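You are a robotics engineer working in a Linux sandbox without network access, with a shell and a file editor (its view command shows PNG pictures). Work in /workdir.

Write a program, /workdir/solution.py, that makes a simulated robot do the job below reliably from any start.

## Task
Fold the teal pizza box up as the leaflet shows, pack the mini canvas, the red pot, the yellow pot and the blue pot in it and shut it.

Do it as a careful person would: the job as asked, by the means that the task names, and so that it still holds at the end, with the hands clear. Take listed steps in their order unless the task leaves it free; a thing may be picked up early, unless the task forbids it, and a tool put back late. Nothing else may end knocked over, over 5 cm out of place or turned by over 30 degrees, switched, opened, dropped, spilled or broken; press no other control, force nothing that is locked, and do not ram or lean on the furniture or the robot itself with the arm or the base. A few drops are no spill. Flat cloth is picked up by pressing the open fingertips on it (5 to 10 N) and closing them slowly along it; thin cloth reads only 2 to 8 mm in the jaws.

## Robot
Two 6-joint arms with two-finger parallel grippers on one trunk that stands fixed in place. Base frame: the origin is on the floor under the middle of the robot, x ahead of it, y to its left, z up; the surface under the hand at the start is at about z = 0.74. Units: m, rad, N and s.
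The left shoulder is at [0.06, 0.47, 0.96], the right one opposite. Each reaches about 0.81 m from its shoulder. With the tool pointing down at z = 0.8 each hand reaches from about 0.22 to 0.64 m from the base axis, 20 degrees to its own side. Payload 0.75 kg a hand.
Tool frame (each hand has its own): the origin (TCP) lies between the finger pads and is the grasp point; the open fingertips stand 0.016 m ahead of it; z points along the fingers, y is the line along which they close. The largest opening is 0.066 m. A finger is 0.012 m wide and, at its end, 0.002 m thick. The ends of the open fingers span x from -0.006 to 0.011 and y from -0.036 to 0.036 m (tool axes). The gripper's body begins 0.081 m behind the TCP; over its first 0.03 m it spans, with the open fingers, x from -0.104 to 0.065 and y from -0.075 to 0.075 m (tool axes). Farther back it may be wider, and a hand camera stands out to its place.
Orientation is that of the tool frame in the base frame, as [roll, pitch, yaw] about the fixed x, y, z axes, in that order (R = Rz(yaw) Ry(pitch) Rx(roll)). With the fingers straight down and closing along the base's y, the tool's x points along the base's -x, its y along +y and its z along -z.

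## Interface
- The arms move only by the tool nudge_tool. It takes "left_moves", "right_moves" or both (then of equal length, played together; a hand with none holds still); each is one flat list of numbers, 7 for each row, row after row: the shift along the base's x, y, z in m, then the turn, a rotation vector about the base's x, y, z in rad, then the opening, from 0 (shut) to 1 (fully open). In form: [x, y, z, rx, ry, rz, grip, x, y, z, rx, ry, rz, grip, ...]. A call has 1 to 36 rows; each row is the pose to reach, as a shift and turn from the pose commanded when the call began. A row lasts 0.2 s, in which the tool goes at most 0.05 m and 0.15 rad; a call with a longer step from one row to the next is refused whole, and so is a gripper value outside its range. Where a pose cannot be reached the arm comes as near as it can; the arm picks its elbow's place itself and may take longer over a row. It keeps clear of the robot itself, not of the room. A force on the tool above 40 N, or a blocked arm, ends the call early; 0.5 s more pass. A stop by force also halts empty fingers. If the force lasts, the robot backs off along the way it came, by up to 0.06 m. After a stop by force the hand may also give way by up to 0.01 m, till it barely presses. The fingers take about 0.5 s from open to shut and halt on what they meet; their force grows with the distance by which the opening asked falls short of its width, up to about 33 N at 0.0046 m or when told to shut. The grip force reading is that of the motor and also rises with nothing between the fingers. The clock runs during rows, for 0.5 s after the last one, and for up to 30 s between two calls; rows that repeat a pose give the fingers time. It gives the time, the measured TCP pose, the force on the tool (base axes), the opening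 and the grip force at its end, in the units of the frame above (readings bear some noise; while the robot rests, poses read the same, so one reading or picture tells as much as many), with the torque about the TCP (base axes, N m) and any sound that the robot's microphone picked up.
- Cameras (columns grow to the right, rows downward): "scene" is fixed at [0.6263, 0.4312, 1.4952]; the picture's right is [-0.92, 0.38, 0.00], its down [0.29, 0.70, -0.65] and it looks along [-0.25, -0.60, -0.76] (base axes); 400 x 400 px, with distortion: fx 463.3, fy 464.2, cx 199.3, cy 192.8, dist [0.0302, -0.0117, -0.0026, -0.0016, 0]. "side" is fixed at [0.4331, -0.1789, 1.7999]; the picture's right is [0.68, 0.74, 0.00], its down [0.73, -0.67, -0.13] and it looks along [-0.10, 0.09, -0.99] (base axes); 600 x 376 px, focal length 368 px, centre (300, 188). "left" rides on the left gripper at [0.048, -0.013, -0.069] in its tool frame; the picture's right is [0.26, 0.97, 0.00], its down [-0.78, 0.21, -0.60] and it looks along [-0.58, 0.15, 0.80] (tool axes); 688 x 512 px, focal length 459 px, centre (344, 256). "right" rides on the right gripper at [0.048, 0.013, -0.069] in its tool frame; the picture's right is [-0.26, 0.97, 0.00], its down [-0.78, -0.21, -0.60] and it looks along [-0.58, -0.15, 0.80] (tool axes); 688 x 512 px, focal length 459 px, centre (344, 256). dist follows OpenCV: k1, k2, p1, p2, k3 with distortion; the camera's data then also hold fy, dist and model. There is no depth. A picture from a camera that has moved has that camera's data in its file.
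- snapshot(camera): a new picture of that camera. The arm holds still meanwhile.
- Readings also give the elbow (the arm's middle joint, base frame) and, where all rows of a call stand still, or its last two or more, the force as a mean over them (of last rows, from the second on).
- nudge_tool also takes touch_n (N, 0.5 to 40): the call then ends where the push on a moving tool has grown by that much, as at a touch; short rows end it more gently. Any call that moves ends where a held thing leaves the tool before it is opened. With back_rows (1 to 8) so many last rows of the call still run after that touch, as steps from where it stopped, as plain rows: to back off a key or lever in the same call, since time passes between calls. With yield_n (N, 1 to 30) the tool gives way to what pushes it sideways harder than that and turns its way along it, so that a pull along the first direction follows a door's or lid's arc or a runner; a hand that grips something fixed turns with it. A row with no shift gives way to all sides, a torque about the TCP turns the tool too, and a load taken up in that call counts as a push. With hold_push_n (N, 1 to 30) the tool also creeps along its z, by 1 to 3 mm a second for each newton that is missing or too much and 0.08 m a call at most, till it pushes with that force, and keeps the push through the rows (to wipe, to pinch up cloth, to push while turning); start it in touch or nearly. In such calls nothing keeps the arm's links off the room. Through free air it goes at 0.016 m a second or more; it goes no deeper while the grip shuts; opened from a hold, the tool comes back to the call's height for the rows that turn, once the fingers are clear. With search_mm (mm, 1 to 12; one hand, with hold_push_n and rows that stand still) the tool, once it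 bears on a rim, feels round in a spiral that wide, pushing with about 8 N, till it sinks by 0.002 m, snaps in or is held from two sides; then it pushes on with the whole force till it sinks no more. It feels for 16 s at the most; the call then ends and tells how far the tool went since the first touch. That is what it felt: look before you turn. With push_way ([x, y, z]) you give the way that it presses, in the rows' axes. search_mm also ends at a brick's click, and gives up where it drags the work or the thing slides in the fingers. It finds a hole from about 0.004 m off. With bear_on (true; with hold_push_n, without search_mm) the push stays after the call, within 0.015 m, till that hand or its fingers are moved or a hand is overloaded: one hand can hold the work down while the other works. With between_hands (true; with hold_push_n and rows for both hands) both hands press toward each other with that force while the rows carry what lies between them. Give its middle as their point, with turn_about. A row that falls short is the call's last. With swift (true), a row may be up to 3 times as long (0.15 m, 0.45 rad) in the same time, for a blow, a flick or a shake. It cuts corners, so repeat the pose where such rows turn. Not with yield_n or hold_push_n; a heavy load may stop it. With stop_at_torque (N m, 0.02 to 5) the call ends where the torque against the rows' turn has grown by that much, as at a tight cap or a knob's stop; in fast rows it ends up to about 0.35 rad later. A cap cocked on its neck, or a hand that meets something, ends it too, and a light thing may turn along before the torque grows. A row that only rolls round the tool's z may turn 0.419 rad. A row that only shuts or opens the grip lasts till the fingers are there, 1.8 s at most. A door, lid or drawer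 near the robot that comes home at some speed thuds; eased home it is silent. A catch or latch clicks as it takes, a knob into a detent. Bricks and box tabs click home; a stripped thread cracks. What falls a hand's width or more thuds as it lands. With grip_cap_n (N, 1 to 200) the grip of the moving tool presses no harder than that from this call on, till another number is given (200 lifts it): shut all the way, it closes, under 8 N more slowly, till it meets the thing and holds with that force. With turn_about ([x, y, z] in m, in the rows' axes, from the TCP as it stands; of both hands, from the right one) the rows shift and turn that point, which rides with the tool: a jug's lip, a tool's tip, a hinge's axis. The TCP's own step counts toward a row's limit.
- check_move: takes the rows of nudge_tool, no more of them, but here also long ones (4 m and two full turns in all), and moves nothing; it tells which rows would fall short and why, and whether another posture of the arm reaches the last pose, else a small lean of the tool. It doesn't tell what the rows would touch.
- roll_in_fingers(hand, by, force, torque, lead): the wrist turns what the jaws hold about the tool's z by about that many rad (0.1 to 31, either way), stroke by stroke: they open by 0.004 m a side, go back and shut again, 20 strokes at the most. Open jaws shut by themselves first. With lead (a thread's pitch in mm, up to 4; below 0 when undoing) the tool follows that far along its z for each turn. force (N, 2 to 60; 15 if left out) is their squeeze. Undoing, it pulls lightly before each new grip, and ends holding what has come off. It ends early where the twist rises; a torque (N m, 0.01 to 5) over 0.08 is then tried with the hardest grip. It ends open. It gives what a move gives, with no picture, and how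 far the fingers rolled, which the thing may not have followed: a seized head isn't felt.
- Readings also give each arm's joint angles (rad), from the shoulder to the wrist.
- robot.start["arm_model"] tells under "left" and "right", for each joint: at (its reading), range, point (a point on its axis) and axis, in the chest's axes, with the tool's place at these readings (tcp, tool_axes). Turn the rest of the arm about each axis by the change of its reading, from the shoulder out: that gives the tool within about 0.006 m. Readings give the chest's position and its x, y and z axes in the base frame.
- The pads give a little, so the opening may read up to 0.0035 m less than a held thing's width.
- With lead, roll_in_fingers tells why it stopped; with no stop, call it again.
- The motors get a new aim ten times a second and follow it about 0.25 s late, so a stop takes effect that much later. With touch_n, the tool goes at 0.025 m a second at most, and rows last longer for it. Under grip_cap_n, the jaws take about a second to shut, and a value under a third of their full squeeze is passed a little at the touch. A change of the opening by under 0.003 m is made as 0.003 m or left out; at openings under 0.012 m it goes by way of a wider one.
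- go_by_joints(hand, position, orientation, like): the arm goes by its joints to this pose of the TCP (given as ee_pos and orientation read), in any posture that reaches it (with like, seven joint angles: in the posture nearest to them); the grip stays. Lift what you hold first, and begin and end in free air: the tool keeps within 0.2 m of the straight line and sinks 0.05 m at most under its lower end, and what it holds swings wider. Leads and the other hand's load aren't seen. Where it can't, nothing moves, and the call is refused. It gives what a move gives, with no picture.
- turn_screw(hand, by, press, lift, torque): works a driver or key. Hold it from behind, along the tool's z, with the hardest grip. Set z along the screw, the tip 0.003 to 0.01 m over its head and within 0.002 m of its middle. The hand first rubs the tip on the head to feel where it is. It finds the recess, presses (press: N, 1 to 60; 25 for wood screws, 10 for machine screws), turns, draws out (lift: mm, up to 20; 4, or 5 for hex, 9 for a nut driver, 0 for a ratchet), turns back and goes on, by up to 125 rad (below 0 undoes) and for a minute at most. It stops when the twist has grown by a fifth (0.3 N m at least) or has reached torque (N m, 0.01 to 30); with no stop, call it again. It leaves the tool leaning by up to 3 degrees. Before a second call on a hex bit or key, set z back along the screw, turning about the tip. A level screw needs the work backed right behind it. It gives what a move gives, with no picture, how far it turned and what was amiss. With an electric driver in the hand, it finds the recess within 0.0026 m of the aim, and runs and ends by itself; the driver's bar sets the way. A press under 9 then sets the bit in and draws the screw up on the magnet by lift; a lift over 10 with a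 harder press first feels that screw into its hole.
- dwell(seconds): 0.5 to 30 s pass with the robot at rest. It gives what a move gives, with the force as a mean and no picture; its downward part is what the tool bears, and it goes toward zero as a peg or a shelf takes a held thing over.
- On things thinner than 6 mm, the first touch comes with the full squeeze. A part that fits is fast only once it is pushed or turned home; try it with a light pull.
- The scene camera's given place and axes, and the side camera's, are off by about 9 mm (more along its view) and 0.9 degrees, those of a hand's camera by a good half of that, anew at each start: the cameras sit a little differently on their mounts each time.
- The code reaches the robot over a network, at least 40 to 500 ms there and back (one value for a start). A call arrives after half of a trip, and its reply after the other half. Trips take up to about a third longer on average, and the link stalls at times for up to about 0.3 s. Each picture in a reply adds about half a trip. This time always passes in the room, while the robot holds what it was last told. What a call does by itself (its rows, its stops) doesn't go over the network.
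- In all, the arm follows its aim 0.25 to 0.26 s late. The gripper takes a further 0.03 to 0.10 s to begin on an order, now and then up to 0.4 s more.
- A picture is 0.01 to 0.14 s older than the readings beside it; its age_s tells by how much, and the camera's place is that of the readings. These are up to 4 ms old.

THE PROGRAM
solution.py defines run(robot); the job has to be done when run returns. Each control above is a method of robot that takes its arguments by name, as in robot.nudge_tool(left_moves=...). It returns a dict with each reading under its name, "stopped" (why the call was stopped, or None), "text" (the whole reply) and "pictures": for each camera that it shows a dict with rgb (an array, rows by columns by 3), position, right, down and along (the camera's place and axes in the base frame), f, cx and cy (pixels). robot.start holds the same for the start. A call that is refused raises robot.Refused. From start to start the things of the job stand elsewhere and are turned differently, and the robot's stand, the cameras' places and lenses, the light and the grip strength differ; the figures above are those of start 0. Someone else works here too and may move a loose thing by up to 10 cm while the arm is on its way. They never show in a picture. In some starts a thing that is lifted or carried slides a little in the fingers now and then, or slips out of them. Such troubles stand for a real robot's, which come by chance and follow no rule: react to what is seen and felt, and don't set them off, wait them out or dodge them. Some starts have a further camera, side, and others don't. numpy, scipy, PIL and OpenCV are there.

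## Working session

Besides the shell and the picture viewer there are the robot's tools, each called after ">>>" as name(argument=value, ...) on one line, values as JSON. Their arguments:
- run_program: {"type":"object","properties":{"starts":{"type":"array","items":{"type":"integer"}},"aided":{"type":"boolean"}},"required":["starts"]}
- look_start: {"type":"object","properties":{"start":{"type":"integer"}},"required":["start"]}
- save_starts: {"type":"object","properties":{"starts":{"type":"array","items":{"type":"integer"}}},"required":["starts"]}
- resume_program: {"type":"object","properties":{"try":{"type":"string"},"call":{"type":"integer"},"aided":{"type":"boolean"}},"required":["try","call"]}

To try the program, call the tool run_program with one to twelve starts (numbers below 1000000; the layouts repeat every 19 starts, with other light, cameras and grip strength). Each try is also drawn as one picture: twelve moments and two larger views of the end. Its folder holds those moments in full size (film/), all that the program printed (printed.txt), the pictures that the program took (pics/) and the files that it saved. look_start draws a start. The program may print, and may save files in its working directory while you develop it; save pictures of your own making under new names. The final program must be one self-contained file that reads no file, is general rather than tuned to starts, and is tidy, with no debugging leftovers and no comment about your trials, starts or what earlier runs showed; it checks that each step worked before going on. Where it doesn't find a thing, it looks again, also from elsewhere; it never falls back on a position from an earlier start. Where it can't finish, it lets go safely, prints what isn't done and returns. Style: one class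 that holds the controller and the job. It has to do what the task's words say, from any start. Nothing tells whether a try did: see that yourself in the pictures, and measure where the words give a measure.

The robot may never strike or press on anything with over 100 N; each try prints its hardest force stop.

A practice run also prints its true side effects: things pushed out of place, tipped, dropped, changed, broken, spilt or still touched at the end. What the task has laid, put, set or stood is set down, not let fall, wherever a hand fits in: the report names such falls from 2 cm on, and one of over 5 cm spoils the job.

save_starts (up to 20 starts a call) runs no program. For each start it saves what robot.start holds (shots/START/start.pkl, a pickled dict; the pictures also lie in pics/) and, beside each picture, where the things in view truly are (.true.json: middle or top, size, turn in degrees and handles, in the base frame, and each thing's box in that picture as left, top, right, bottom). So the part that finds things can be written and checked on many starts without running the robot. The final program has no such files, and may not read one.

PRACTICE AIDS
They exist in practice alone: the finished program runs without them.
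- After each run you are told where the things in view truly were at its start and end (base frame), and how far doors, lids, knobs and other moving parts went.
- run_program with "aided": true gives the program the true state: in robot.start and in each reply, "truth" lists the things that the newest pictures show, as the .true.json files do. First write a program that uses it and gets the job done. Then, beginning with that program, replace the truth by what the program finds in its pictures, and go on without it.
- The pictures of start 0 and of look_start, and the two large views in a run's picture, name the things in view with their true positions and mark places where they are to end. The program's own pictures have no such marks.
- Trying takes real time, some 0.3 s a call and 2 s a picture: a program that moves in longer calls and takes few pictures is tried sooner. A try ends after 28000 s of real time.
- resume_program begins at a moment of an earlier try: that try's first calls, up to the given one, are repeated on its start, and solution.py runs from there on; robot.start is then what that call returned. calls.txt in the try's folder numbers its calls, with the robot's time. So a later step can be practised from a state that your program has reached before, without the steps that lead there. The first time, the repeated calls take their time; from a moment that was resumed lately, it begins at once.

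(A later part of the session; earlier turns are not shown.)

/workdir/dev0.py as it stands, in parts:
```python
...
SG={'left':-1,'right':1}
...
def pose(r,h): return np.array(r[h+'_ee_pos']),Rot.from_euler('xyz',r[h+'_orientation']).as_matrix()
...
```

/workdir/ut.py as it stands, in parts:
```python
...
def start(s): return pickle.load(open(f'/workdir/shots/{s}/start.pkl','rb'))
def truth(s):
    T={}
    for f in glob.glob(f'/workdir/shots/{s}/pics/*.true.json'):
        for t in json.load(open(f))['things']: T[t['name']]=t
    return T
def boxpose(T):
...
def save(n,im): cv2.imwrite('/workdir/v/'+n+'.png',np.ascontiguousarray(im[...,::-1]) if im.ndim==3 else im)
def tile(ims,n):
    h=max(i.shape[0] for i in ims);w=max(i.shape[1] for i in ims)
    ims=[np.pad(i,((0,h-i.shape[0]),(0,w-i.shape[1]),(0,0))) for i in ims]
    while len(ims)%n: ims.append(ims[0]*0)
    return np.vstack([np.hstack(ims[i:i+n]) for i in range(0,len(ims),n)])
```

>>> resume_program(try="058_start17", call=282, aided=true)

```text
start 17: the program ran to its end; ended at 604 s after 20 calls; force stops 0; side effects: none; picture: runs/060_start17/film.png
truly, at the start (base frame, m): teal pizza box middle [0.408, -0.032, 0.741], turned 177.0 degrees; mini canvas middle [0.551, 0.341, 0.749], turned -136.0 degrees; teal pizza box inside top [0.408, -0.034, 0.743], turned 177.0 degrees; red pot middle [0.433, 0.311, 0.75], turned -96.0 degrees; yellow pot middle [0.379, 0.222, 0.75], turned -60.0 degrees; blue pot middle [0.285, 0.218, 0.75], turned -122.0 degrees; teal pizza box right side middle [0.296, -0.026, 0.741], turned to 0.0 degrees (shut 90.0, open 0.0); teal pizza box right back ear middle [0.289, -0.142, 0.741], turned to 0.0 degrees (shut 90.0, open 0.0); teal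 pizza box right front ear middle [0.303, 0.091, 0.741], turned to -0.0 degrees (shut 90.0, open 0.0); teal pizza box back wall middle [0.401, -0.15, 0.741], turned to -0.0 degrees (shut 90.0, open 0.0); teal pizza box front wall middle [0.415, 0.085, 0.741], turned to -0.0 degrees (shut 90.0, open 0.0); teal pizza box wall top middle [0.416, 0.113, 0.741], turned to -0.0 degrees (shut 90.0, open 0.0); teal pizza box inner wall middle [0.418, 0.142, 0.741], turned to 0.0 degrees (shut 90.0, open 0.0); teal pizza box right lid wing middle [0.292, -0.259, 0.741], turned to 0.0 degrees (shut 90.0, open 0.0); teal pizza box left side middle [0.52, -0.039, 0.741], turned to 0.0 degrees (shut 90.0, open 0.0); teal pizza box lid middle [0.394, -0.261, 0.741], turned to 0.0 degrees (shut 90.0, open 0.0)
truly, at the end (base frame, m): teal pizza box middle [0.381, -0.01, 0.741], turned 167.0 degrees; mini canvas middle [0.551, 0.341, 0.749], turned -136.0 degrees; teal pizza box inside top [0.38, -0.012, 0.743], turned 167.0 degrees; red pot middle [0.433, 0.311, 0.75], turned -96.0 degrees; yellow pot middle [0.389, 0.209, 0.75], turned -35.0 degrees; blue pot middle [0.285, 0.218, 0.75], turned -122.0 degrees; teal pizza box lid middle [0.379, -0.016, 0.789], turned to 93.6 degrees (shut 90.0, open 0.0); teal pizza box wall top middle [0.401, 0.076, 0.793], turned to 82.8 degrees (shut 90.0, open 0.0); teal pizza box front wall middle [0.402, 0.079, 0.767], turned to 89.5 degrees (shut 90.0, open 0.0); teal pizza box inner wall middle [0.401, 0.072, 0.768], turned to 96.4 degrees (shut 90.0, open 0.0); teal pizza box lid flap middle [0.4, 0.068, 0.765], turned to 86.4 degrees (shut 90.0, open 0.0); teal pizza box back wall middle [0.359, -0.1, 0.767], turned to 88.6 degrees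 (shut 90.0, open 0.0); teal pizza box left lid wing middle [0.46, -0.033, 0.769], turned to 88.0 degrees (shut 90.0, open 0.0); teal pizza box right lid wing middle [0.3, 0.006, 0.769], turned to 88.0 degrees (shut 90.0, open 0.0); teal pizza box left side middle [0.465, -0.03, 0.767], turned to 89.6 degrees (shut 90.0, open 0.0); teal pizza box right side middle [0.297, 0.01, 0.767], turned to 89.6 degrees (shut 90.0, open 0.0)
truly, parts that move: teal pizza box right side turns from 90 (shut) to 0 (open) degrees: 0 at the start, 0 to 89.6 on the way, 89.6 at the end; teal pizza box right back ear turns from 90 (shut) to 0 (open) degrees: 0 at the start, 0 to 90.5 on the way, 89.5 at the end; teal pizza box right front ear turns from 90 (shut) to 0 (open) degrees: -0 at the start, -0 to -0 on the way, -0 at the end; teal pizza box back wall turns from 90 (shut) to 0 (open) degrees: -0 at the start, -0 to 90.5 on the way, 88.6 at the end; teal pizza box front wall turns from 90 (shut) to 0 (open) degrees: -0 at the start, -0 to 90.3 on the way, 89.5 at the end; teal pizza box wall top turns from 90 (shut) to 0 (open) degrees: -0 at the start, -0 to 82.8 on the way, 82.8 at the end; teal pizza box inner wall turns from 90 (shut) to 0 (open) degrees: 0 at the start, 0 to 98.5 on the way, 96.4 at the end; teal pizza box right lid wing turns from 90 (shut) to 0 (open) degrees: 0 at the start, 0 to 88 on the way, 88 at the end
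284 roof l[  1 -86  56] e[ 1 -2  2] o0/0 | 382,-14,741 165 t0 top=81 lid=-0 Rw=86 Lw=87 flap=69
286 behind r[  0 311  46] e[1 0 2] o66/0 | 382,-13,741 165 t0 top=82 lid=-0 Rw=86 Lw=87 flap=69
287 45 r[  1 258 122] e[ 1 -1  2] o66/0 | 382,-13,741 165 t0 top=82 bw=46 lid=1 Rw=86 Lw=87 flap=69
288 70 r[  1 184 165] e[ 2 -1  1] o66/0 | 382,-13,742 165 t0 top=82 bw=67 lid=4 Rw=86 Lw=87 flap=69
289 90 r[  1 119 164] e[ 1 -1  2] o66/0 | 382,-13,742 165 t0 top=82 bw=85 lid=7 Rw=86 Lw=87 flap=69
290 110 r[  1  77 139] e[1 0 1] o38/0 | 382,-13,742 165 t0 top=82 bw=90 lid=19 Rw=86 Lw=87 flap=69
291 130 r[ -1  40 120] e[-1  1  1] o0/24 | 382,-13,742 165 t0 top=83 bw=90 lid=39 Rw=86 Lw=87 flap=69
292 145 r[ -1  27 104] e[-1 -1  3] o0/23 | 382,-13,741 165 t0 top=83 bw=90 lid=53 Rw=87 Lw=87 flap=68
293 158 r[ 0 18 90] e[ 0 -1  5] o0/23 | 382,-13,741 165 t0 top=83 bw=90 lid=65 Rw=87 Lw=88 flap=69
294 ready l[   2 -102   91] e[ 1  1 -1] o0/0 | 383,-12,741 165 t0 top=83 bw=90 lid=66 Rw=87 Lw=88 flap=68
295 tuck l[  1 -59  93] e[ 1  0 -5] o0/0 | 385,-5,741 166 t0 top=83 bw=90 lid=61 Rw=87 Lw=88 flap=125
296 in l[  3 -61  62] e[4 5 0] o0/0 r[ 1 19 75] e[ 0 -4  6] o0/24 | 385,-5,741 166 t0 top=83 bw=86 lid=79 Rw=87 Lw=88 flap=127
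297 out l[  -3 -131  100] e[ 0 -1  0] o0/0 | 384,-5,741 166 t0 top=83 bw=86 lid=81 Rw=88 Lw=88 flap=92
298 down r[ 2 17 52] e[ 3  2 -3] o0/24 | 381,-10,741 166 t0 top=83 bw=88 lid=94 Rw=88 Lw=88
300 free r[  1  15 113] e[ 2  0 -2] o0/24 | 381,-10,741 167 t0 top=83 bw=89 lid=94 Rw=88 Lw=88 flap=86
301 later r[  0  13 116] e[ 2 -2  2] o0/23 | 381,-10,741 167 t0 top=83 bw=89 lid=94 Rw=88 Lw=88 flap=86
```

```bash
cd /workdir
cat top.py; cat flatfit.py; cat cal17.py; cat err.py | head -60
```

```text
from ut import *
I=[]
sc=0.33
for s in range(19):
    st=start(s); T=truth(s); p=st['pictures']['side']
    xs=np.arange(950,-50,-1/sc)/1000; ys=np.arange(700,-800,-1/sc)/1000
    y,x=np.meshgrid(ys,xs); u=proj(p,np.stack([x,y,x*0+.74],-1)).astype(np.float32)
    im=cv2.remap(p['rgb'],u[...,0],u[...,1],cv2.INTER_LINEAR); im=(255*(im/255)**0.6).astype(np.uint8)
    px=lambda P: np.c_[(700-P[:,1]*1000)*sc,(950-P[:,0]*1000)*sc].astype(np.int32)
    bp=boxpose(T); R=np.array([[np.cos(bp[2]),-np.sin(bp[2])],[np.sin(bp[2]),np.cos(bp[2])]])
    o=np.array([(83,-200),(87,-148),(137,-148),(137,148),(85,148),(125,198),(125,293),(80,314),(65,358)])/1000; o=np.r_[o,o[::-1]*[-1,1]]
    cv2.polylines(im,[px(o@R.T+bp[:2])],1,(0,255,255))
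    for k in('leaflet','mini canvas','red pot','yellow pot','blue pot'):
        if k in T:
            t=T[k]; a=np.radians(t['yaw']); R=np.array([[np.cos(a),-np.sin(a)],[np.sin(a),np.cos(a)]])
            cv2.polylines(im,[px(np.array([(1,1),(1,-1),(-1,-1),(-1,1)])*t['size'][:2]/2@R.T+t['centre'][:2])],1,(255,0,255))
    for sy in(.47,-.47): cv2.circle(im,tuple(px(np.array([[.06,sy]]))[0].tolist()),int(590*sc),(0,255,0))
    cv2.line(im,(0,int(760*sc)),(999,int(760*sc)),(255,0,0))
    cv2.putText(im,f'{s} y{np.degrees(bp[2])%360:.0f}',(3,14),0,0.5,(255,255,0),1); I.append(im)
save('a',tile(I[:12],3)); save('b',tile(I[12:],3))
from ut import *
from dev0 import Rv,rv,Rz
HALF=[(0,-199.5),(31,-199.5),(31,-202),(65,-202),(65,-199.5),(81,-199.5),(83,-149.4),(85,-142.5)]
SIL=[[(0,-199),(29,-199)],[(33,-201.7),(61,-201.7)],[(66,-199),(81,-199),(83.4,-151)],[(90,-148),(126,-148),(136,-127.5),(136,-90)],[(137.8,-88),(137.8,88)],[(136,90),(136,127.5),(126,148),(92,148)],[(100,158.5),(108,168),(125,198.5),(125,293),(84,311.3)],[(77,318),(65.5,358),(0,358)]]
LIN=[[(86.5,-86),(86.5,86)],[(0,-93),(84,-93)],[(0,90),(84,90)],[(0,141.3),(80,141.3)],[(0,314.4),(76,314.4)],[(82,150),(82,308)],[(92,86.8),(136,86.8)],[(92,-89.8),(136,-89.8)]]
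DARK=[[(32,-84.4),(63,-84.4)],[(88.6,-94),(88.6,-140)],[(88,94),(88,140)]]
def samples():
    P=[];D=[];K=[]
    for k,L in enumerate((SIL,LIN,DARK)):
        for pl in L:
            for a,b in zip(pl,pl[1:]):
                a,b=np.array(a,float),np.array(b,float); n=max(1,int(np.linalg.norm(b-a)/4)); d=(b-a)/np.linalg.norm(b-a)
                for t in (np.arange(n)+.5)/n:
                    p=a+(b-a)*t; o=np.array([d[1],-d[0]])
                    P+=[p,p*[-1,1]];D+=[o,o*[-1,1]];K+=[k,k]
    return np.array(P)/1000,np.array(D),np.array(K)
P,N,K=samples()
def feats(rgb):
    f=cv2.GaussianBlur(rgb.astype(np.float32),(0,0),0.8)
    T=(f[...,1]-f[...,0])/(f[...,1]+f[...,0]+8)
    return T,np.log(f[...,1]+6)
def adj(p,x):
    R=Rv(x[3:]); q=dict(p); q['position']=p['position']+x[:3]
    for k in('right','down','along'): q[k]=R@p[k]
    return q
def fit(p,bp,mask,x0=None,z=0.7428):
    T,G=feats(p['rgb']); H,W=T.shape
    X=np.c_[P,np.zeros(len(P))]@Rz(bp[2]).T+[bp[0],bp[1],z]; X2=X+np.c_[N,np.zeros(len(P))]@Rz(bp[2]).T*1e-3
    Gb=cv2.GaussianBlur(G,(0,0),1.5)
    def run(x,rad):
        for r in rad:
            q=adj(p,x); u=proj(q,X); n=proj(q,X2)-u
            t=proj(q,X+np.cross([0,0,1],X2-X))-u; t/=np.linalg.norm(t,axis=1,keepdims=True); sc=(n*t[:,::-1]*[1,-1]).sum(1); n=t[:,::-1]*[1,-1]*np.sign(sc)[:,None]; sc=abs(sc)
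            ok=((X-q['position'])@q['along']>0.03)&(u[:,0]>4)&(u[:,0]<W-5)&(u[:,1]>4)&(u[:,1]<H-5)
            ok[ok]&=~mask[u[ok,1].astype(int),u[ok,0].astype(int)]
            i=np.flatnonzero(ok)
            if len(i)<10: return x,0,0
            s=np.arange(-r,r+1.)
            def smp(I,off):
                w=(u[i,None]+n[i,None]*(s[None,:]+off[:,None])[...,None]).astype(np.float32)
                return cv2.remap(I,w[...,0].copy(),w[...,1].copy(),cv2.INTER_LINEAR,borderMode=cv2.BORDER_REPLICATE)
            o=np.ones(len(i)); wd=np.maximum(sc[i]*3.5,3)
            S=np.where((K[i]==0)[:,None],(smp(T,-1.5*o)-smp(T,1.5*o))*(smp(T,3*o)<-0.03)/0.3,
              np.where((K[i]==1)[:,None],(np.minimum(smp(Gb,wd),smp(Gb,-wd))-smp(Gb,0*o))*(smp(T,0*o)>0.1)/0.06,
                 (np.minimum(smp(T,wd*1.3),smp(T,-wd*1.3))-(smp(T,0*o)+smp(T,wd*.4)+smp(T,-wd*.4))/3)/0.25))
            S=S*(smp(mask.astype(np.float32),0*o)==0)
            j=S.argmax(1); w=np.clip(S.max(1),0,1)**2; d=s[j]
            J=np.stack([((proj(adj(p,x+e*1e-5),X[i])-u[i])*n[i]).sum(1)/1e-5 for e in np.eye(6)],1)
            pr=np.diag(1/np.array([.02]*3+[.1]*3)**2); dx=np.zeros(6)
            for c in (r,r/2,r/4,max(r/6,1)):
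                ww=w/(1+((d-J@dx)/c)**2)**2/max(1,r/5)**2; A=J.T@(J*ww[:,None])+pr
                dx=np.linalg.solve(A,J.T@(ww*d)-pr@x)
            x=x+dx
        return x,(w*(abs(d)<2.5)).sum()-0.3*len(i),np.sqrt(np.diag(np.linalg.inv(A)))
    rng=np.random.default_rng(0); best=None
    for k in range(12 if x0 is None else 1):
        x=(np.r_[rng.normal(size=3)*.005,rng.normal(size=3)*.04]*(k>0)) if x0 is None else x0
        o=run(x,[40,40,25,25,15,10,6,4,4])
        if best is None or o[1]>best[1]: best=o
    return best,proj(adj(p,best[0]),X)
from flatfit import *
from dev0 import *
from scipy.optimize import least_squares
out=pickle.load(open('v/cal17.pkl','rb'))
TIPC={'left':([-6.9,1.1,4.85],[-7.2,-2,-6.4]),'right':([2.6,-1,7.35],[-2.5,7.6,7.0])}
res_={}
for h in SG:
    O=[o for o in out if o[0]==h]
    cp=np.array([.048,.0126*SG[h],-.07])+np.array(TIPC[h][0])/1000
    s=SG[h]; M=Rv(np.array(TIPC[h][1])/1000)@np.array([[-.2556*s,.9668,0],[-.7757,-.205*s,-.5968],[-.5768,-.1527*s,.8024]]).T
    def res(x):
        r=[]
        for _,rd,c,s_,sd,m in O:
            t=adj(rd['pictures'][h],c); R=np.c_[t['right'],t['down'],t['along']]@M.T
            tip=t['position']+R@([.0038,0,.0125]-cp)
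            P2,R2=fk(h,q6(rd,h)+x[:6])
            r.append(np.r_[(tip-P2-R2@x[6:9]-x[9:12])*1000,np.degrees(rv(R@(R2@Rv(x[12:15])).T))*2])
        return np.r_[np.ravel(r),x*10]
    o=least_squares(res,np.zeros(15),loss='soft_l1'); print(h,o.x*1000,o.fun[:-15].reshape(-1,6).std(0)); res_[h]=o.x
pickle.dump(res_,open('v/c17.pkl','wb'))
from flatfit import *
from dev0 import *
from scipy.optimize import least_squares
out=pickle.load(open('v/cal17.pkl','rb'))
def grav(h,q):
    # unit gravity levers about each joint for masses at elbow, wrist and hand
    s=SG[h]; B=Rz(s*q[0]); F=B@Ry(q[1]+q[2]); G=F@Rz(s*q[3]); R=G@Ry(q[4])@Rz(s*q[5])
    e=L1*(B@Ry(q[1]+A1))[:,2]; w=e+L2*F[:,2]; t=w+0.1*R[:,2]
    T=lambda ax,o,ms: sum(m*np.cross(p-o,[0,0,-9.8])@ax for m,p in ms)
    ms=[(0.8,e*.7),(0.8,(e+w)/2),(0.8,t)]
    return np.array([0,T(B[:,1],0,ms),T(B[:,1],e,ms[1:]),T(s*F[:,2],w,ms[2:]),T(G[:,1],w,ms[2:]),0])
for h in SG:
    O=[o for o in out if o[0]==h]
    def res(x,mode):
        r=[]
        for _,rd,c,s,sd,m in O:
            p=rd['pictures'][h]; P,R=pose(rd,h); q=ik(h,P,R); g=grav(h,q)
            dq=x[:6]+(x[12:18]*g if mode>0 else 0)+(x[18:24]*np.tanh(g/0.05) if mode>1 else 0)
            P2,R2=fk(h,q+dq)
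            cp=R.T@(p['position']-P)+x[6:9]; cR=Rv(x[9:12])@R.T@np.c_[p['right'],p['down'],p['along']]
            t=adj(p,c); tR=np.c_[t['right'],t['down'],t['along']]
            E=tR@(R2@cR).T; tip=t['position']+E@R2@([0,0,0.016]-cp)
            r.append(np.r_[(tip-P2-R2@[0,0,0.016]-(x[24:27] if mode>2 else 0))*1000,np.degrees(rv(E))*2])
        return np.r_[np.ravel(r),x*10]
    for mode in range(4):
        o=least_squares(res,np.zeros(27),args=(mode,),loss='soft_l1'); R_=o.fun[:-27].reshape(-1,6)
        print(h,mode,'rms',R_.std(0).round(2),'\n  off',np.degrees(o.x[:6]).round(2),'cam',(o.x[6:9]*1000).round(1),np.degrees(o.x[9:12]).round(2),'flex',np.degrees(o.x[12:18]).round(2),'play',np.degrees(o.x[18:24]).round(2),(o.x[24:]*1000).round(1))
    print(R_.round(1).T)
```

```bash
cd /workdir; python3 top.py; python3 cal17.py; python3 err.py | grep -A1 rms; python3 - <<'E'
from ut import *
for s in range(19):
    T=truth(s); bp=boxpose(T); c,sn=np.cos(bp[2]),np.sin(bp[2])
    L=T.get('leaflet')
    print(s,bp[:2].round(3),round(np.degrees(bp[2])%360),[tuple(np.round(T[k]['centre'][:2],2).tolist()) for k in('mini canvas','red pot','yellow pot','blue pot') if k in T],L and (L['centre'],L['size'],L['yaw']),[k for k in T if 'pizza' not in k and 'pot' not in k and k not in('mini canvas','leaflet')])
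E
```

```text
left [ 20.4657   4.0078  -4.4136 -76.4096  19.9492   7.5557   3.5754  -0.5784  13.249    2.2497  -5.7961  -1.882   -0.1309  -0.8784  -7.5558] [0.6983 0.7148 0.9185 0.4161 0.5241 0.4333]
right [ -4.6256   7.4739   0.085   26.55    21.6483 -12.4665   3.5479   0.09    14.2386   7.3463  -2.6805   2.3221   9.2139  -2.963  -12.4665] [0.6796 0.7925 1.1808 0.4195 0.5892 0.3291]
left 0 rms [1.32 0.9  0.83 0.46 0.52 0.46] 
  off [ 1.35  1.03 -1.6  -4.33  1.37  0.56] cam [-7.7  0.4  6.5] [-0.44  0.   -0.75] flex [0. 0. 0. 0. 0. 0.] play [0. 0. 0. 0. 0. 0.] [0. 0. 0.]
left 1 rms [1.22 0.84 0.94 0.49 0.53 0.41] 
  off [ 1.35  1.35 -0.35 -4.36  1.41  0.62] cam [-7.5  0.4  4.9] [-0.43 -0.1  -0.69] flex [ 0.   -0.   -0.44 -0.96 -0.24  0.  ] play [0. 0. 0. 0. 0. 0.] [0. 0. 0.]
left 2 rms [1.21 0.85 0.93 0.49 0.54 0.4 ] 
  off [ 1.34  0.69 -0.19 -4.36  1.43  0.6 ] cam [-7.5  0.3  4.8] [-0.42 -0.08 -0.71] flex [-0.   -0.   -0.43 -0.53  0.18  0.  ] play [ 0.    0.69 -0.19 -0.08 -0.1   0.  ] [0. 0. 0.]
left 3 rms [0.65 0.74 0.78 0.43 0.5  0.38] 
  off [ 1.24  0.24 -0.49 -4.37  1.05  0.56] cam [-6.9  0.4  4.6] [-0.45 -0.15 -0.67] flex [ 0.   -0.01  0.22 -0.2   0.27  0.  ] play [ 0.    0.24 -0.49 -0.04 -0.06 -0.  ] [ 2.4 -5.  -1.3]
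--
right 0 rms [0.81 1.2  1.14 0.54 0.62 0.37] 
  off [-1.04  0.85 -0.78  1.48  1.54 -1.29] cam [ 2.8 -1.2  7.2] [ 0.49  0.45 -0.48] flex [0. 0. 0. 0. 0. 0.] play [0. 0. 0. 0. 0. 0.] [0. 0. 0.]
right 1 rms [0.79 1.2  0.97 0.59 0.67 0.35] 
  off [-1.01  1.19 -1.81  1.41  1.46 -1.25] cam [ 2.9 -1.1  6.1] [ 0.48  0.46 -0.5 ] flex [ 0.   -0.03  0.33 -0.64 -0.8   0.  ] play [0. 0. 0. 0. 0. 0.] [0. 0. 0.]
right 2 rms [0.75 1.2  0.96 0.58 0.66 0.36] 
  off [-1.02  0.61 -0.94  1.43  1.47 -1.28] cam [ 2.9 -1.   6.2] [ 0.5   0.46 -0.49] flex [-0.   -0.04  0.36 -0.66  0.02  0.  ] play [ 0.    0.61 -0.94  0.01 -0.19  0.  ] [0. 0. 0.]
right 3 rms [0.68 0.79 0.86 0.44 0.63 0.34] 
  off [-0.27  0.19 -0.41  1.53  1.06 -0.69] cam [ 3.  -0.8  8.9] [ 0.35  0.35 -0.44] flex [-0.   -0.    0.34  0.18  0.22  0.  ] play [ 0.    0.19 -0.41  0.04 -0.09 -0.  ] [ 7.5 -2.   2.7]
0 [ 0.285 -0.173] 147 [(0.59, -0.1), (0.59, 0.11), (0.41, 0.13), (0.51, 0.05)] ([0.645, -0.4, 0.873], [0.42, 0.193, 0.265], -126.0) []
1 [ 0.4   -0.052] 192 [(0.44, 0.36), (0.56, 0.24), (0.31, 0.32), (0.45, 0.22)] None []
2 [ 0.31  -0.181] 156 [(0.6, 0.24), (0.36, 0.13), (0.53, 0.15), (0.46, 0.03)] None []
3 [ 0.294 -0.192] 119 [(0.53, 0.01), (0.32, 0.09), (0.57, -0.1), (0.44, 0.19)] ([0.557, -0.502, 0.873], [0.42, 0.193, 0.265], -140.0) []
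4 [ 0.495 -0.113] 179 [(0.6, 0.3), (0.55, 0.21), (0.45, 0.25), (0.4, 0.39)] None []
5 [ 0.48  -0.018] 200 [(0.56, 0.22), (0.63, 0.28), (0.46, 0.27), (0.39, 0.26)] None []
6 [ 0.353 -0.101] 156 [(0.61, 0.05), (0.4, 0.17), (0.57, -0.18), (0.6, 0.17)] None []
7 [ 0.433 -0.26 ] 114 [(0.66, 0.16), (0.46, -0.04), (0.55, -0.03), (0.36, -0.03)] None []
8 [ 0.284 -0.119] 160 [(0.53, 0.02), (0.41, 0.12), (0.5, -0.14), (0.62, 0.14)] None []
9 [ 0.418 -0.09 ] 190 [(0.35, 0.24), (0.36, 0.36), (0.54, 0.22), (0.25, 0.26)] None []
10 [ 0.311 -0.148] 113 [(0.63, 0.19), (0.5, 0.26), (0.31, 0.07), (0.47, 0.08)] None []
11 [ 0.366 -0.043] 213 [(0.4, 0.24), (0.3, 0.22), (0.52, 0.32), (0.57, 0.21)] None []
12 [ 0.329 -0.249] 99 [(0.58, 0.08), (0.38, -0.02), (0.58, -0.02), (0.48, -0.03)] None []
13 [ 0.341 -0.256] 145 [(0.64, 0.08), (0.5, 0.18), (0.51, -0.07), (0.55, -0.0)] ([0.584, -0.426, 0.873], [0.42, 0.193, 0.265], -133.0) []
14 [ 0.379 -0.131] 19 [(0.46, 0.22), (0.55, 0.23), (0.25, 0.32), (0.37, 0.41)] None []
15 [ 0.418 -0.084] 211 [(0.36, 0.28), (0.54, 0.22), (0.61, 0.32), (0.45, 0.25)] None []
16 [ 0.351 -0.183] 171 [(0.61, 0.16), (0.45, 0.14), (0.58, 0.01), (0.57, -0.14)] None []
17 [ 0.408 -0.032] 177 [(0.55, 0.34), (0.43, 0.31), (0.38, 0.22), (0.28, 0.22)] None []
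18 [ 0.505 -0.002] 187 [(0.34, 0.32), (0.54, 0.29), (0.46, 0.3), (0.35, 0.21)] None []
```

View /workdir/v/a.png

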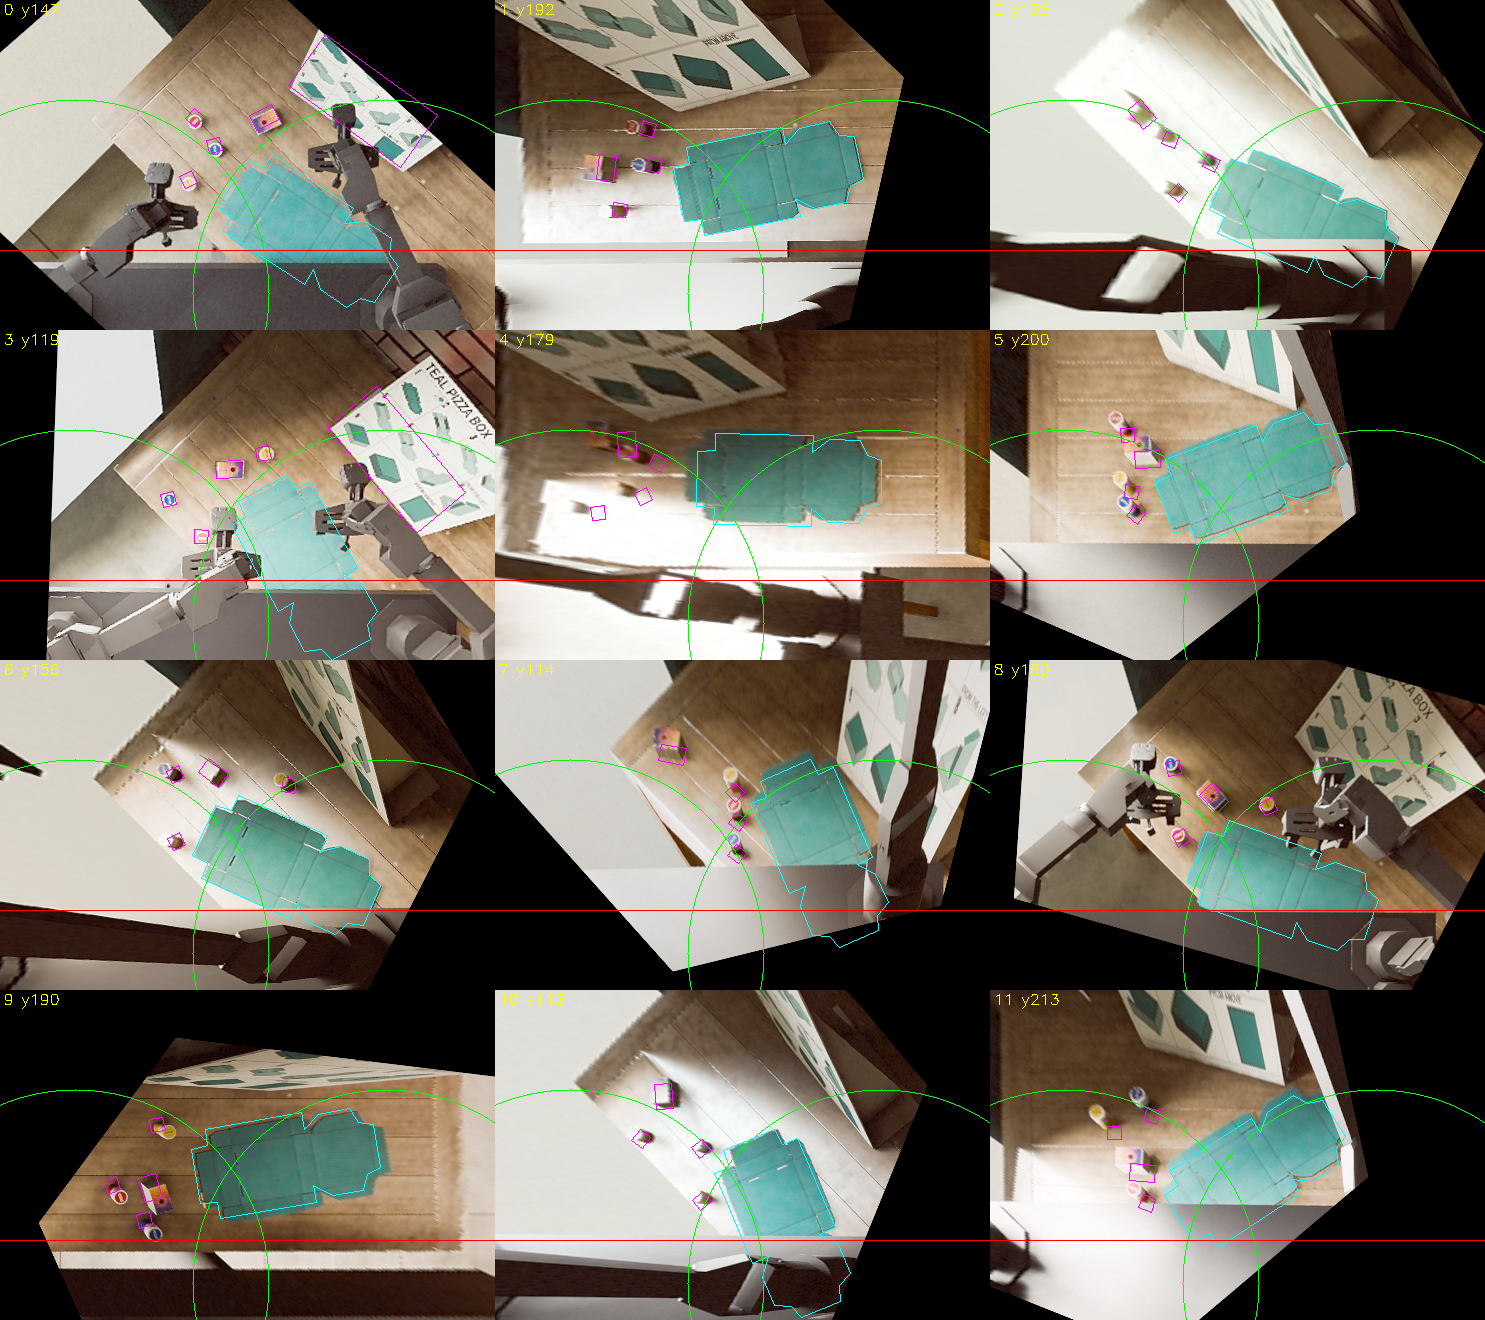

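View /workdir/v/b.png

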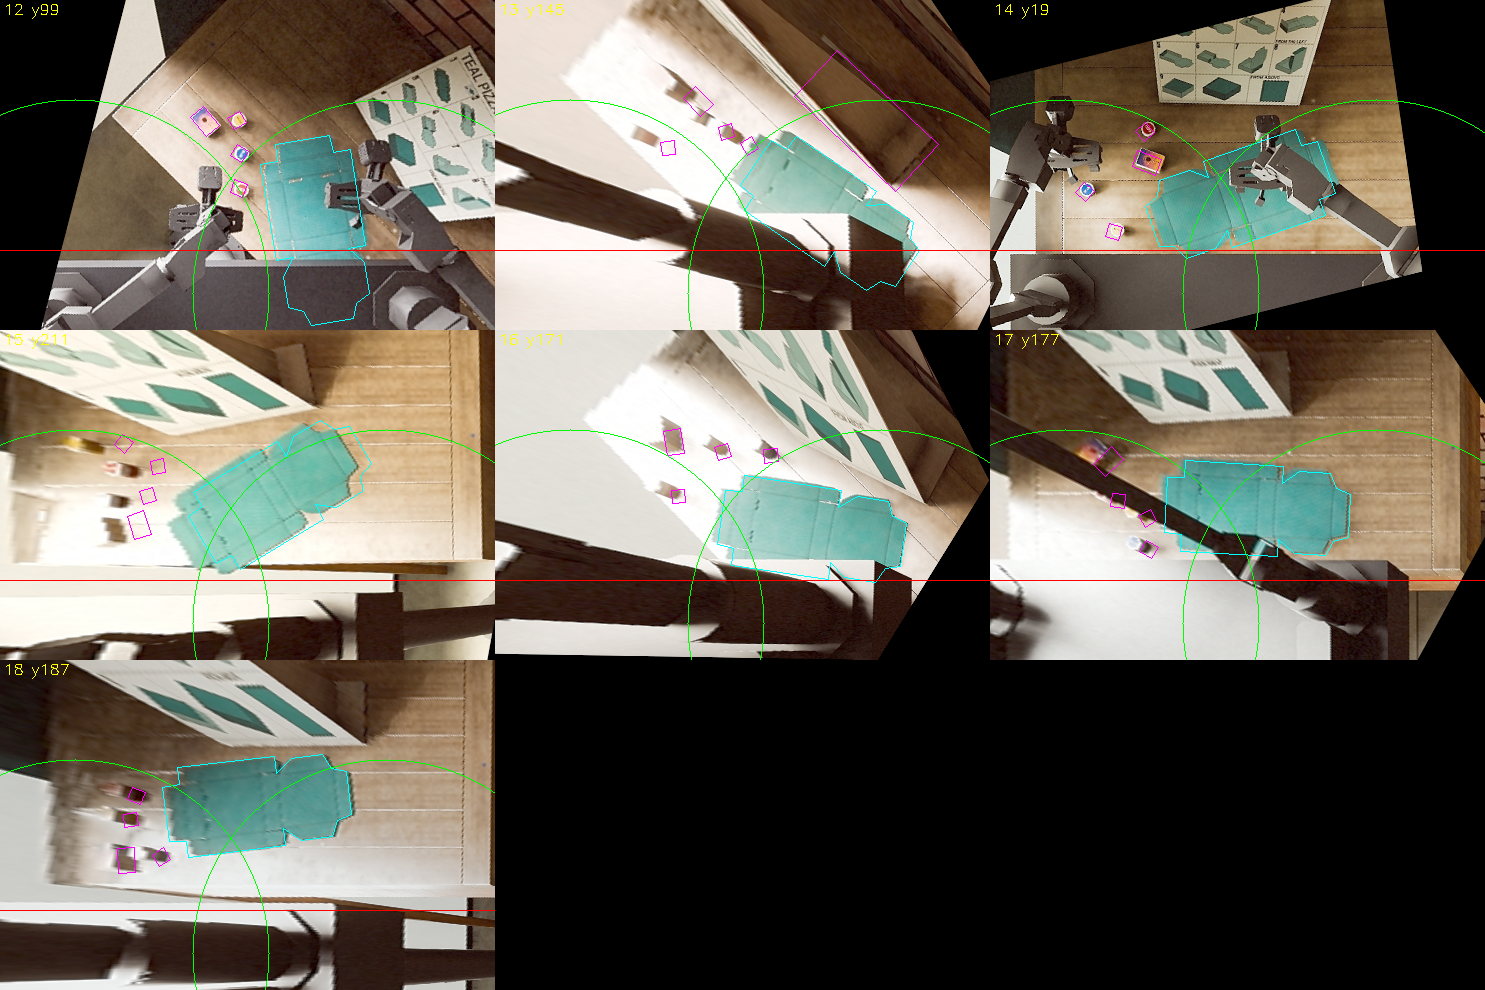

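```bash
cd /workdir; cat fing.py | head -40; python3 - <<'E'
from ut import *
from dev0 import *
for s in range(19):
    st=start(s); o=[]
    for h in SG:
        p=st['pictures'][h]; P,R=pose(st,h); o+=[(R.T@(p['position']-P)*1000).round(1),round(p['f'],1),p['cx'],p['cy'],'dist' in p,p['rgb'].shape[:2]]
    print(s,st['chest position'],truth(s)['teal pizza box']['foot_top_z'],*o,st['left_ee_pos'],st['right_ee_pos'])
a=cv2.imread('runs/003_start17/pics/009_left.png')[...,::-1]; 
import glob
F=sorted(glob.glob('runs/003_start17/pics/*right.png'))
save('a',tile([a,cv2.imread('runs/003_start17/pics/063_left.png')[...,::-1],cv2.imread(F[3])[...,::-1],cv2.imread(F[8])[...,::-1]],2))
E
```

```text
from ut import *
from dev0 import *
from scipy.optimize import least_squares
st,log=pickle.load(open('runs/003_start17/log.pkl','rb'))
obs={'left':[(.0659,-1,0,168,101),(.0659,-1,1,167,154),(.0659,1,0,523,190),(.0659,1,1,500,233),(.033,-1,0,265,126),(.033,-1,1,258,174),(.033,1,0,442,170),(.033,1,1,424,212),(.0099,-1,0,329,142),(.0099,1,0,382,156)],
'right':[(.0659,-1,0,185,243),(.0659,-1,1,206,281),(.0659,1,0,524,162),(.0659,1,1,525,206),(.033,-1,0,263,225),(.033,-1,1,279,266),(.033,1,0,431,183),(.033,1,1,437,226),(.0099,-1,0,319,211),(.0099,1,0,370,197)]}
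C={}
for h in SG:
    p=st['pictures'][h]; P,R=pose(st,h)
    C[h]=(R.T@(p['position']-P),R.T@np.c_[p['right'],p['down'],p['along']],p['f'])
    print(h,C[h][0],C[h][1].T.ravel(),p['f'])
CR={'left':np.radians([-.44,-.1,-.7]),'right':np.radians([.45,.42,-.47])}
CP={'left':np.array([-7.2,.4,5])/1000,'right':np.array([2.9,-1,7.2])/1000}
def cam(h,x): 
    M=Rv(x[3:6])@C[h][1]; return dict(position=C[h][0]+x[:3],right=M[:,0],down=M[:,1],along=M[:,2],f=C[h][2],cx=344,cy=256)
def res(x):
    r=[]
    for k,h in enumerate(SG):
        c=cam(h,x[6*k:6*k+6])
        for o,s,w,u,v in obs[h]: r+=list(proj(c,np.array([x[12+w],s*(o/2+x[16]),x[14+w]]))-[u,v])
        r+=list((x[6*k:6*k+3]-CP[h])/0.002)+list((x[6*k+3:6*k+6]-CR[h])/0.004)
    return np.array(r)
o=least_squares(res,np.r_[np.zeros(12),0.005,-.005,.016,.016,0]); print(o.x*1000,o.fun.round(1))
def back(h,o_,s,u,v):
    k=list(SG).index(h); c=cam(h,o.x[6*k:6*k+6]); d=c['along']+c['right']*(u-344)/c['f']+c['down']*(v-256)/c['f']
    return ((c['position']+d*(s*(o_/2+o.x[16])-c['position'][1])/d[1])*1000).round(1)
print('far edge',back('left',.0659,1,565,511),back('left',.0659,-1,0,441),back('right',.0659,-1,158,511),back('right',.0659,1,688,489))
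print('near edge',back('left',.0659,1,688,301),back('left',.033,1,688,375),back('right',.0659,1,688,305),back('right',.033,1,595,383),back('left',.033,-1,75,264),back('right',.033,-1,163,440))
# outer silhouette edges: planes through the camera, tip; intersect them
Ns=[]
for h,o_,s,a,b in [('left',.0659,-1,(166,99),(0,101)),('left',.033,-1,(262,124),(0,152)),('left',.0099,-1,(325,140),(0,220)),('left',.0659,1,(525,190),(688,286)),('left',.033,1,(445,170),(688,300)),('left',.0099,1,(385,155),(688,316)),('right',.0659,1,(528,159),(688,183)),('right',.033,1,(436,180),(688,259)),('right',.0099,1,(374,195),(688,347)),('right',.0659,-1,(182,242),(0,350)),('right',.033,-1,(260,223),(0,405)),('right',.0099,-1,(316,210),(0,473))]:
    k=list(SG).index(h); c=cam(h,o.x[6*k:6*k+6]); d=[c['along']+c['right']*(u-344)/c['f']+c['down']*(v-256)/c['f'] for u,v in(a,b)]
    n=np.cross(*d)*[1,s,1]; n/=np.linalg.norm(n); Ns.append(np.r_[n,n@(c['position']*[1,s,1]-[0,o_/2,0])])
Ns=np.array(Ns)
for z in(0.016,0,-0.02,-0.04):
    r=np.linalg.lstsq(Ns[:,:2],Ns[:,3]-Ns[:,2]*z); print(z,r[0]*1000,np.sqrt(r[1]/12)*1000)
0 [0.0, -0.0, 0.9602] [0.74, 0.743] [ 48.  -12.2 -69.5] 458.8 344.0 256.0 False (512, 688) [ 48.2  13.1 -70.7] 458.8 344.0 256.0 False (512, 688) [0.3395, 0.0945, 0.9726] [0.4687, -0.2917, 0.9643]
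1 [0.0, 0.0, 0.9599] [0.74, 0.743] [ 47.6 -12.2 -69.4] 458.8 344.0 256.0 False (512, 688) [ 47.8  13.  -70.3] 458.8 344.0 256.0 False (512, 688) [0.4208, 0.3737, 1.0077] [0.2853, -0.0349, 1.0374]
2 [0.0, -0.0001, 0.9601] [0.74, 0.743] [ 48.2 -12.9 -69.4] 458.8 344.0 256.0 False (512, 688) [ 48.1  12.6 -70.3] 458.8 344.0 256.0 False (512, 688) [0.3634, 0.2065, 0.982] [0.3404, -0.0873, 1.0137]
3 [0.0, 0.0001, 0.9599] [0.74, 0.743] [ 47.4 -12.6 -69.5] 458.8 344.0 256.0 False (512, 688) [ 47.1  12.2 -70.1] 458.8 344.0 256.0 False (512, 688) [0.2772, 0.084, 1.0525] [0.37, -0.1918, 0.9957]
4 [-0.0, -0.0001, 0.9602] [0.74, 0.743] [ 46.8 -12.8 -68.6] 458.8 344.0 256.0 False (512, 688) [ 48.4  11.9 -70.5] 458.8 344.0 256.0 False (512, 688) [0.3526, 0.2242, 1.0095] [0.2774, -0.0789, 1.0385]
5 [0.0001, -0.0002, 0.9599] [0.74, 0.743] [ 48.1 -12.5 -69.6] 458.8 344.0 256.0 False (512, 688) [ 47.9  13.  -70.2] 458.8 344.0 256.0 False (512, 688) [0.3673, 0.3777, 1.019] [0.2871, -0.0121, 1.053]
6 [0.0, 0.0, 0.96] [0.74, 0.743] [ 47.6 -13.3 -69.5] 458.8 344.0 256.0 False (512, 688) [ 47.9  12.2 -70.5] 458.8 344.0 256.0 False (512, 688) [0.3293, 0.1288, 1.0533] [0.3221, -0.1449, 1.0334]
7 [-0.0, -0.0002, 0.9599] [0.74, 0.743] [ 48.1 -13.2 -69.8] 458.8 344.0 256.0 False (512, 688) [ 47.9  12.3 -70.1] 458.8 344.0 256.0 False (512, 688) [0.3396, 0.0987, 1.0038] [0.3425, -0.2386, 1.0542]
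8 [-0.0001, -0.0002, 0.9597] [0.74, 0.743] [ 47.7 -12.9 -69.4] 458.8 344.0 256.0 False (512, 688) [ 47.6  12.2 -70.3] 458.8 344.0 256.0 False (512, 688) [0.3823, 0.1675, 0.9695] [0.3043, -0.1808, 1.0645]
9 [-0.0, 0.0001, 0.9601] [0.74, 0.743] [ 47.1 -12.5 -69.5] 458.8 344.0 256.0 False (512, 688) [ 47.   12.7 -70.2] 458.8 344.0 256.0 False (512, 688) [0.3634, 0.335, 1.072] [0.2809, -0.0617, 0.944]
10 [-0.0001, -0.0001, 0.9599] [0.74, 0.743] [ 47.3 -12.9 -69.4] 458.8 344.0 256.0 False (512, 688) [ 47.3  12.3 -70.6] 458.8 344.0 256.0 False (512, 688) [0.3714, 0.1906, 0.9973] [0.2761, -0.0828, 1.0456]
11 [-0.0001, -0.0001, 0.96] [0.74, 0.743] [ 48.3 -12.3 -69.6] 458.8 344.0 256.0 False (512, 688) [ 45.2  12.1 -66.5] 458.8 344.0 256.0 False (512, 688) [0.3522, 0.3157, 1.0201] [0.3472, -0.053, 0.9926]
12 [0.0001, -0.0, 0.9601] [0.74, 0.743] [ 47.5 -13.  -69.7] 458.8 344.0 256.0 False (512, 688) [ 48.2  12.2 -69.9] 458.8 344.0 256.0 False (512, 688) [0.3379, 0.1023, 0.9785] [0.3899, -0.2197, 1.002]
13 [0.0002, 0.0, 0.9599] [0.74, 0.743] [ 48.  -12.7 -69.4] 458.8 344.0 256.0 False (512, 688) [ 47.8  12.3 -70.3] 458.8 344.0 256.0 False (512, 688) [0.3663, 0.6652, 1.0511] [0.4678, -0.346, 1.0006]
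14 [0.0, -0.0002, 0.9602] [0.74, 0.743] [ 48.1 -13.4 -69.7] 458.8 344.0 256.0 False (512, 688) [ 48.1  12.7 -70. ] 458.8 344.0 256.0 False (512, 688) [0.3893, 0.3597, 0.9676] [0.3456, -0.064, 0.9827]
15 [-0.0, 0.0, 0.9601] [0.74, 0.743] [ 47.8 -13.  -69.8] 458.8 344.0 256.0 False (512, 688) [ 47.7  12.3 -70.2] 458.8 344.0 256.0 False (512, 688) [0.342, 0.2408, 1.0726] [0.3483, -0.0424, 0.9756]
16 [0.0002, -0.0001, 0.96] [0.74, 0.743] [ 48.1 -12.6 -69.6] 458.8 344.0 256.0 False (512, 688) [ 48.3  12.6 -70.6] 458.8 344.0 256.0 False (512, 688) [0.276, 0.0883, 1.0595] [0.359, -0.2134, 1.0301]
17 [0.0001, 0.0001, 0.96] [0.74, 0.743] [ 47.5 -12.7 -69.8] 458.8 344.0 256.0 False (512, 688) [ 47.7  12.1 -70.4] 458.8 344.0 256.0 False (512, 688) [0.3903, 0.4262, 0.9681] [0.2865, -0.0269, 1.0369]
18 [0.0, -0.0002, 0.9601] [0.74, 0.743] [ 47.4 -12.7 -69.5] 458.8 344.0 256.0 False (512, 688) [ 47.4  12.7 -69.9] 458.8 344.0 256.0 False (512, 688) [0.4212, 0.3969, 1.0118] [0.2858, -0.0306, 1.013]
```

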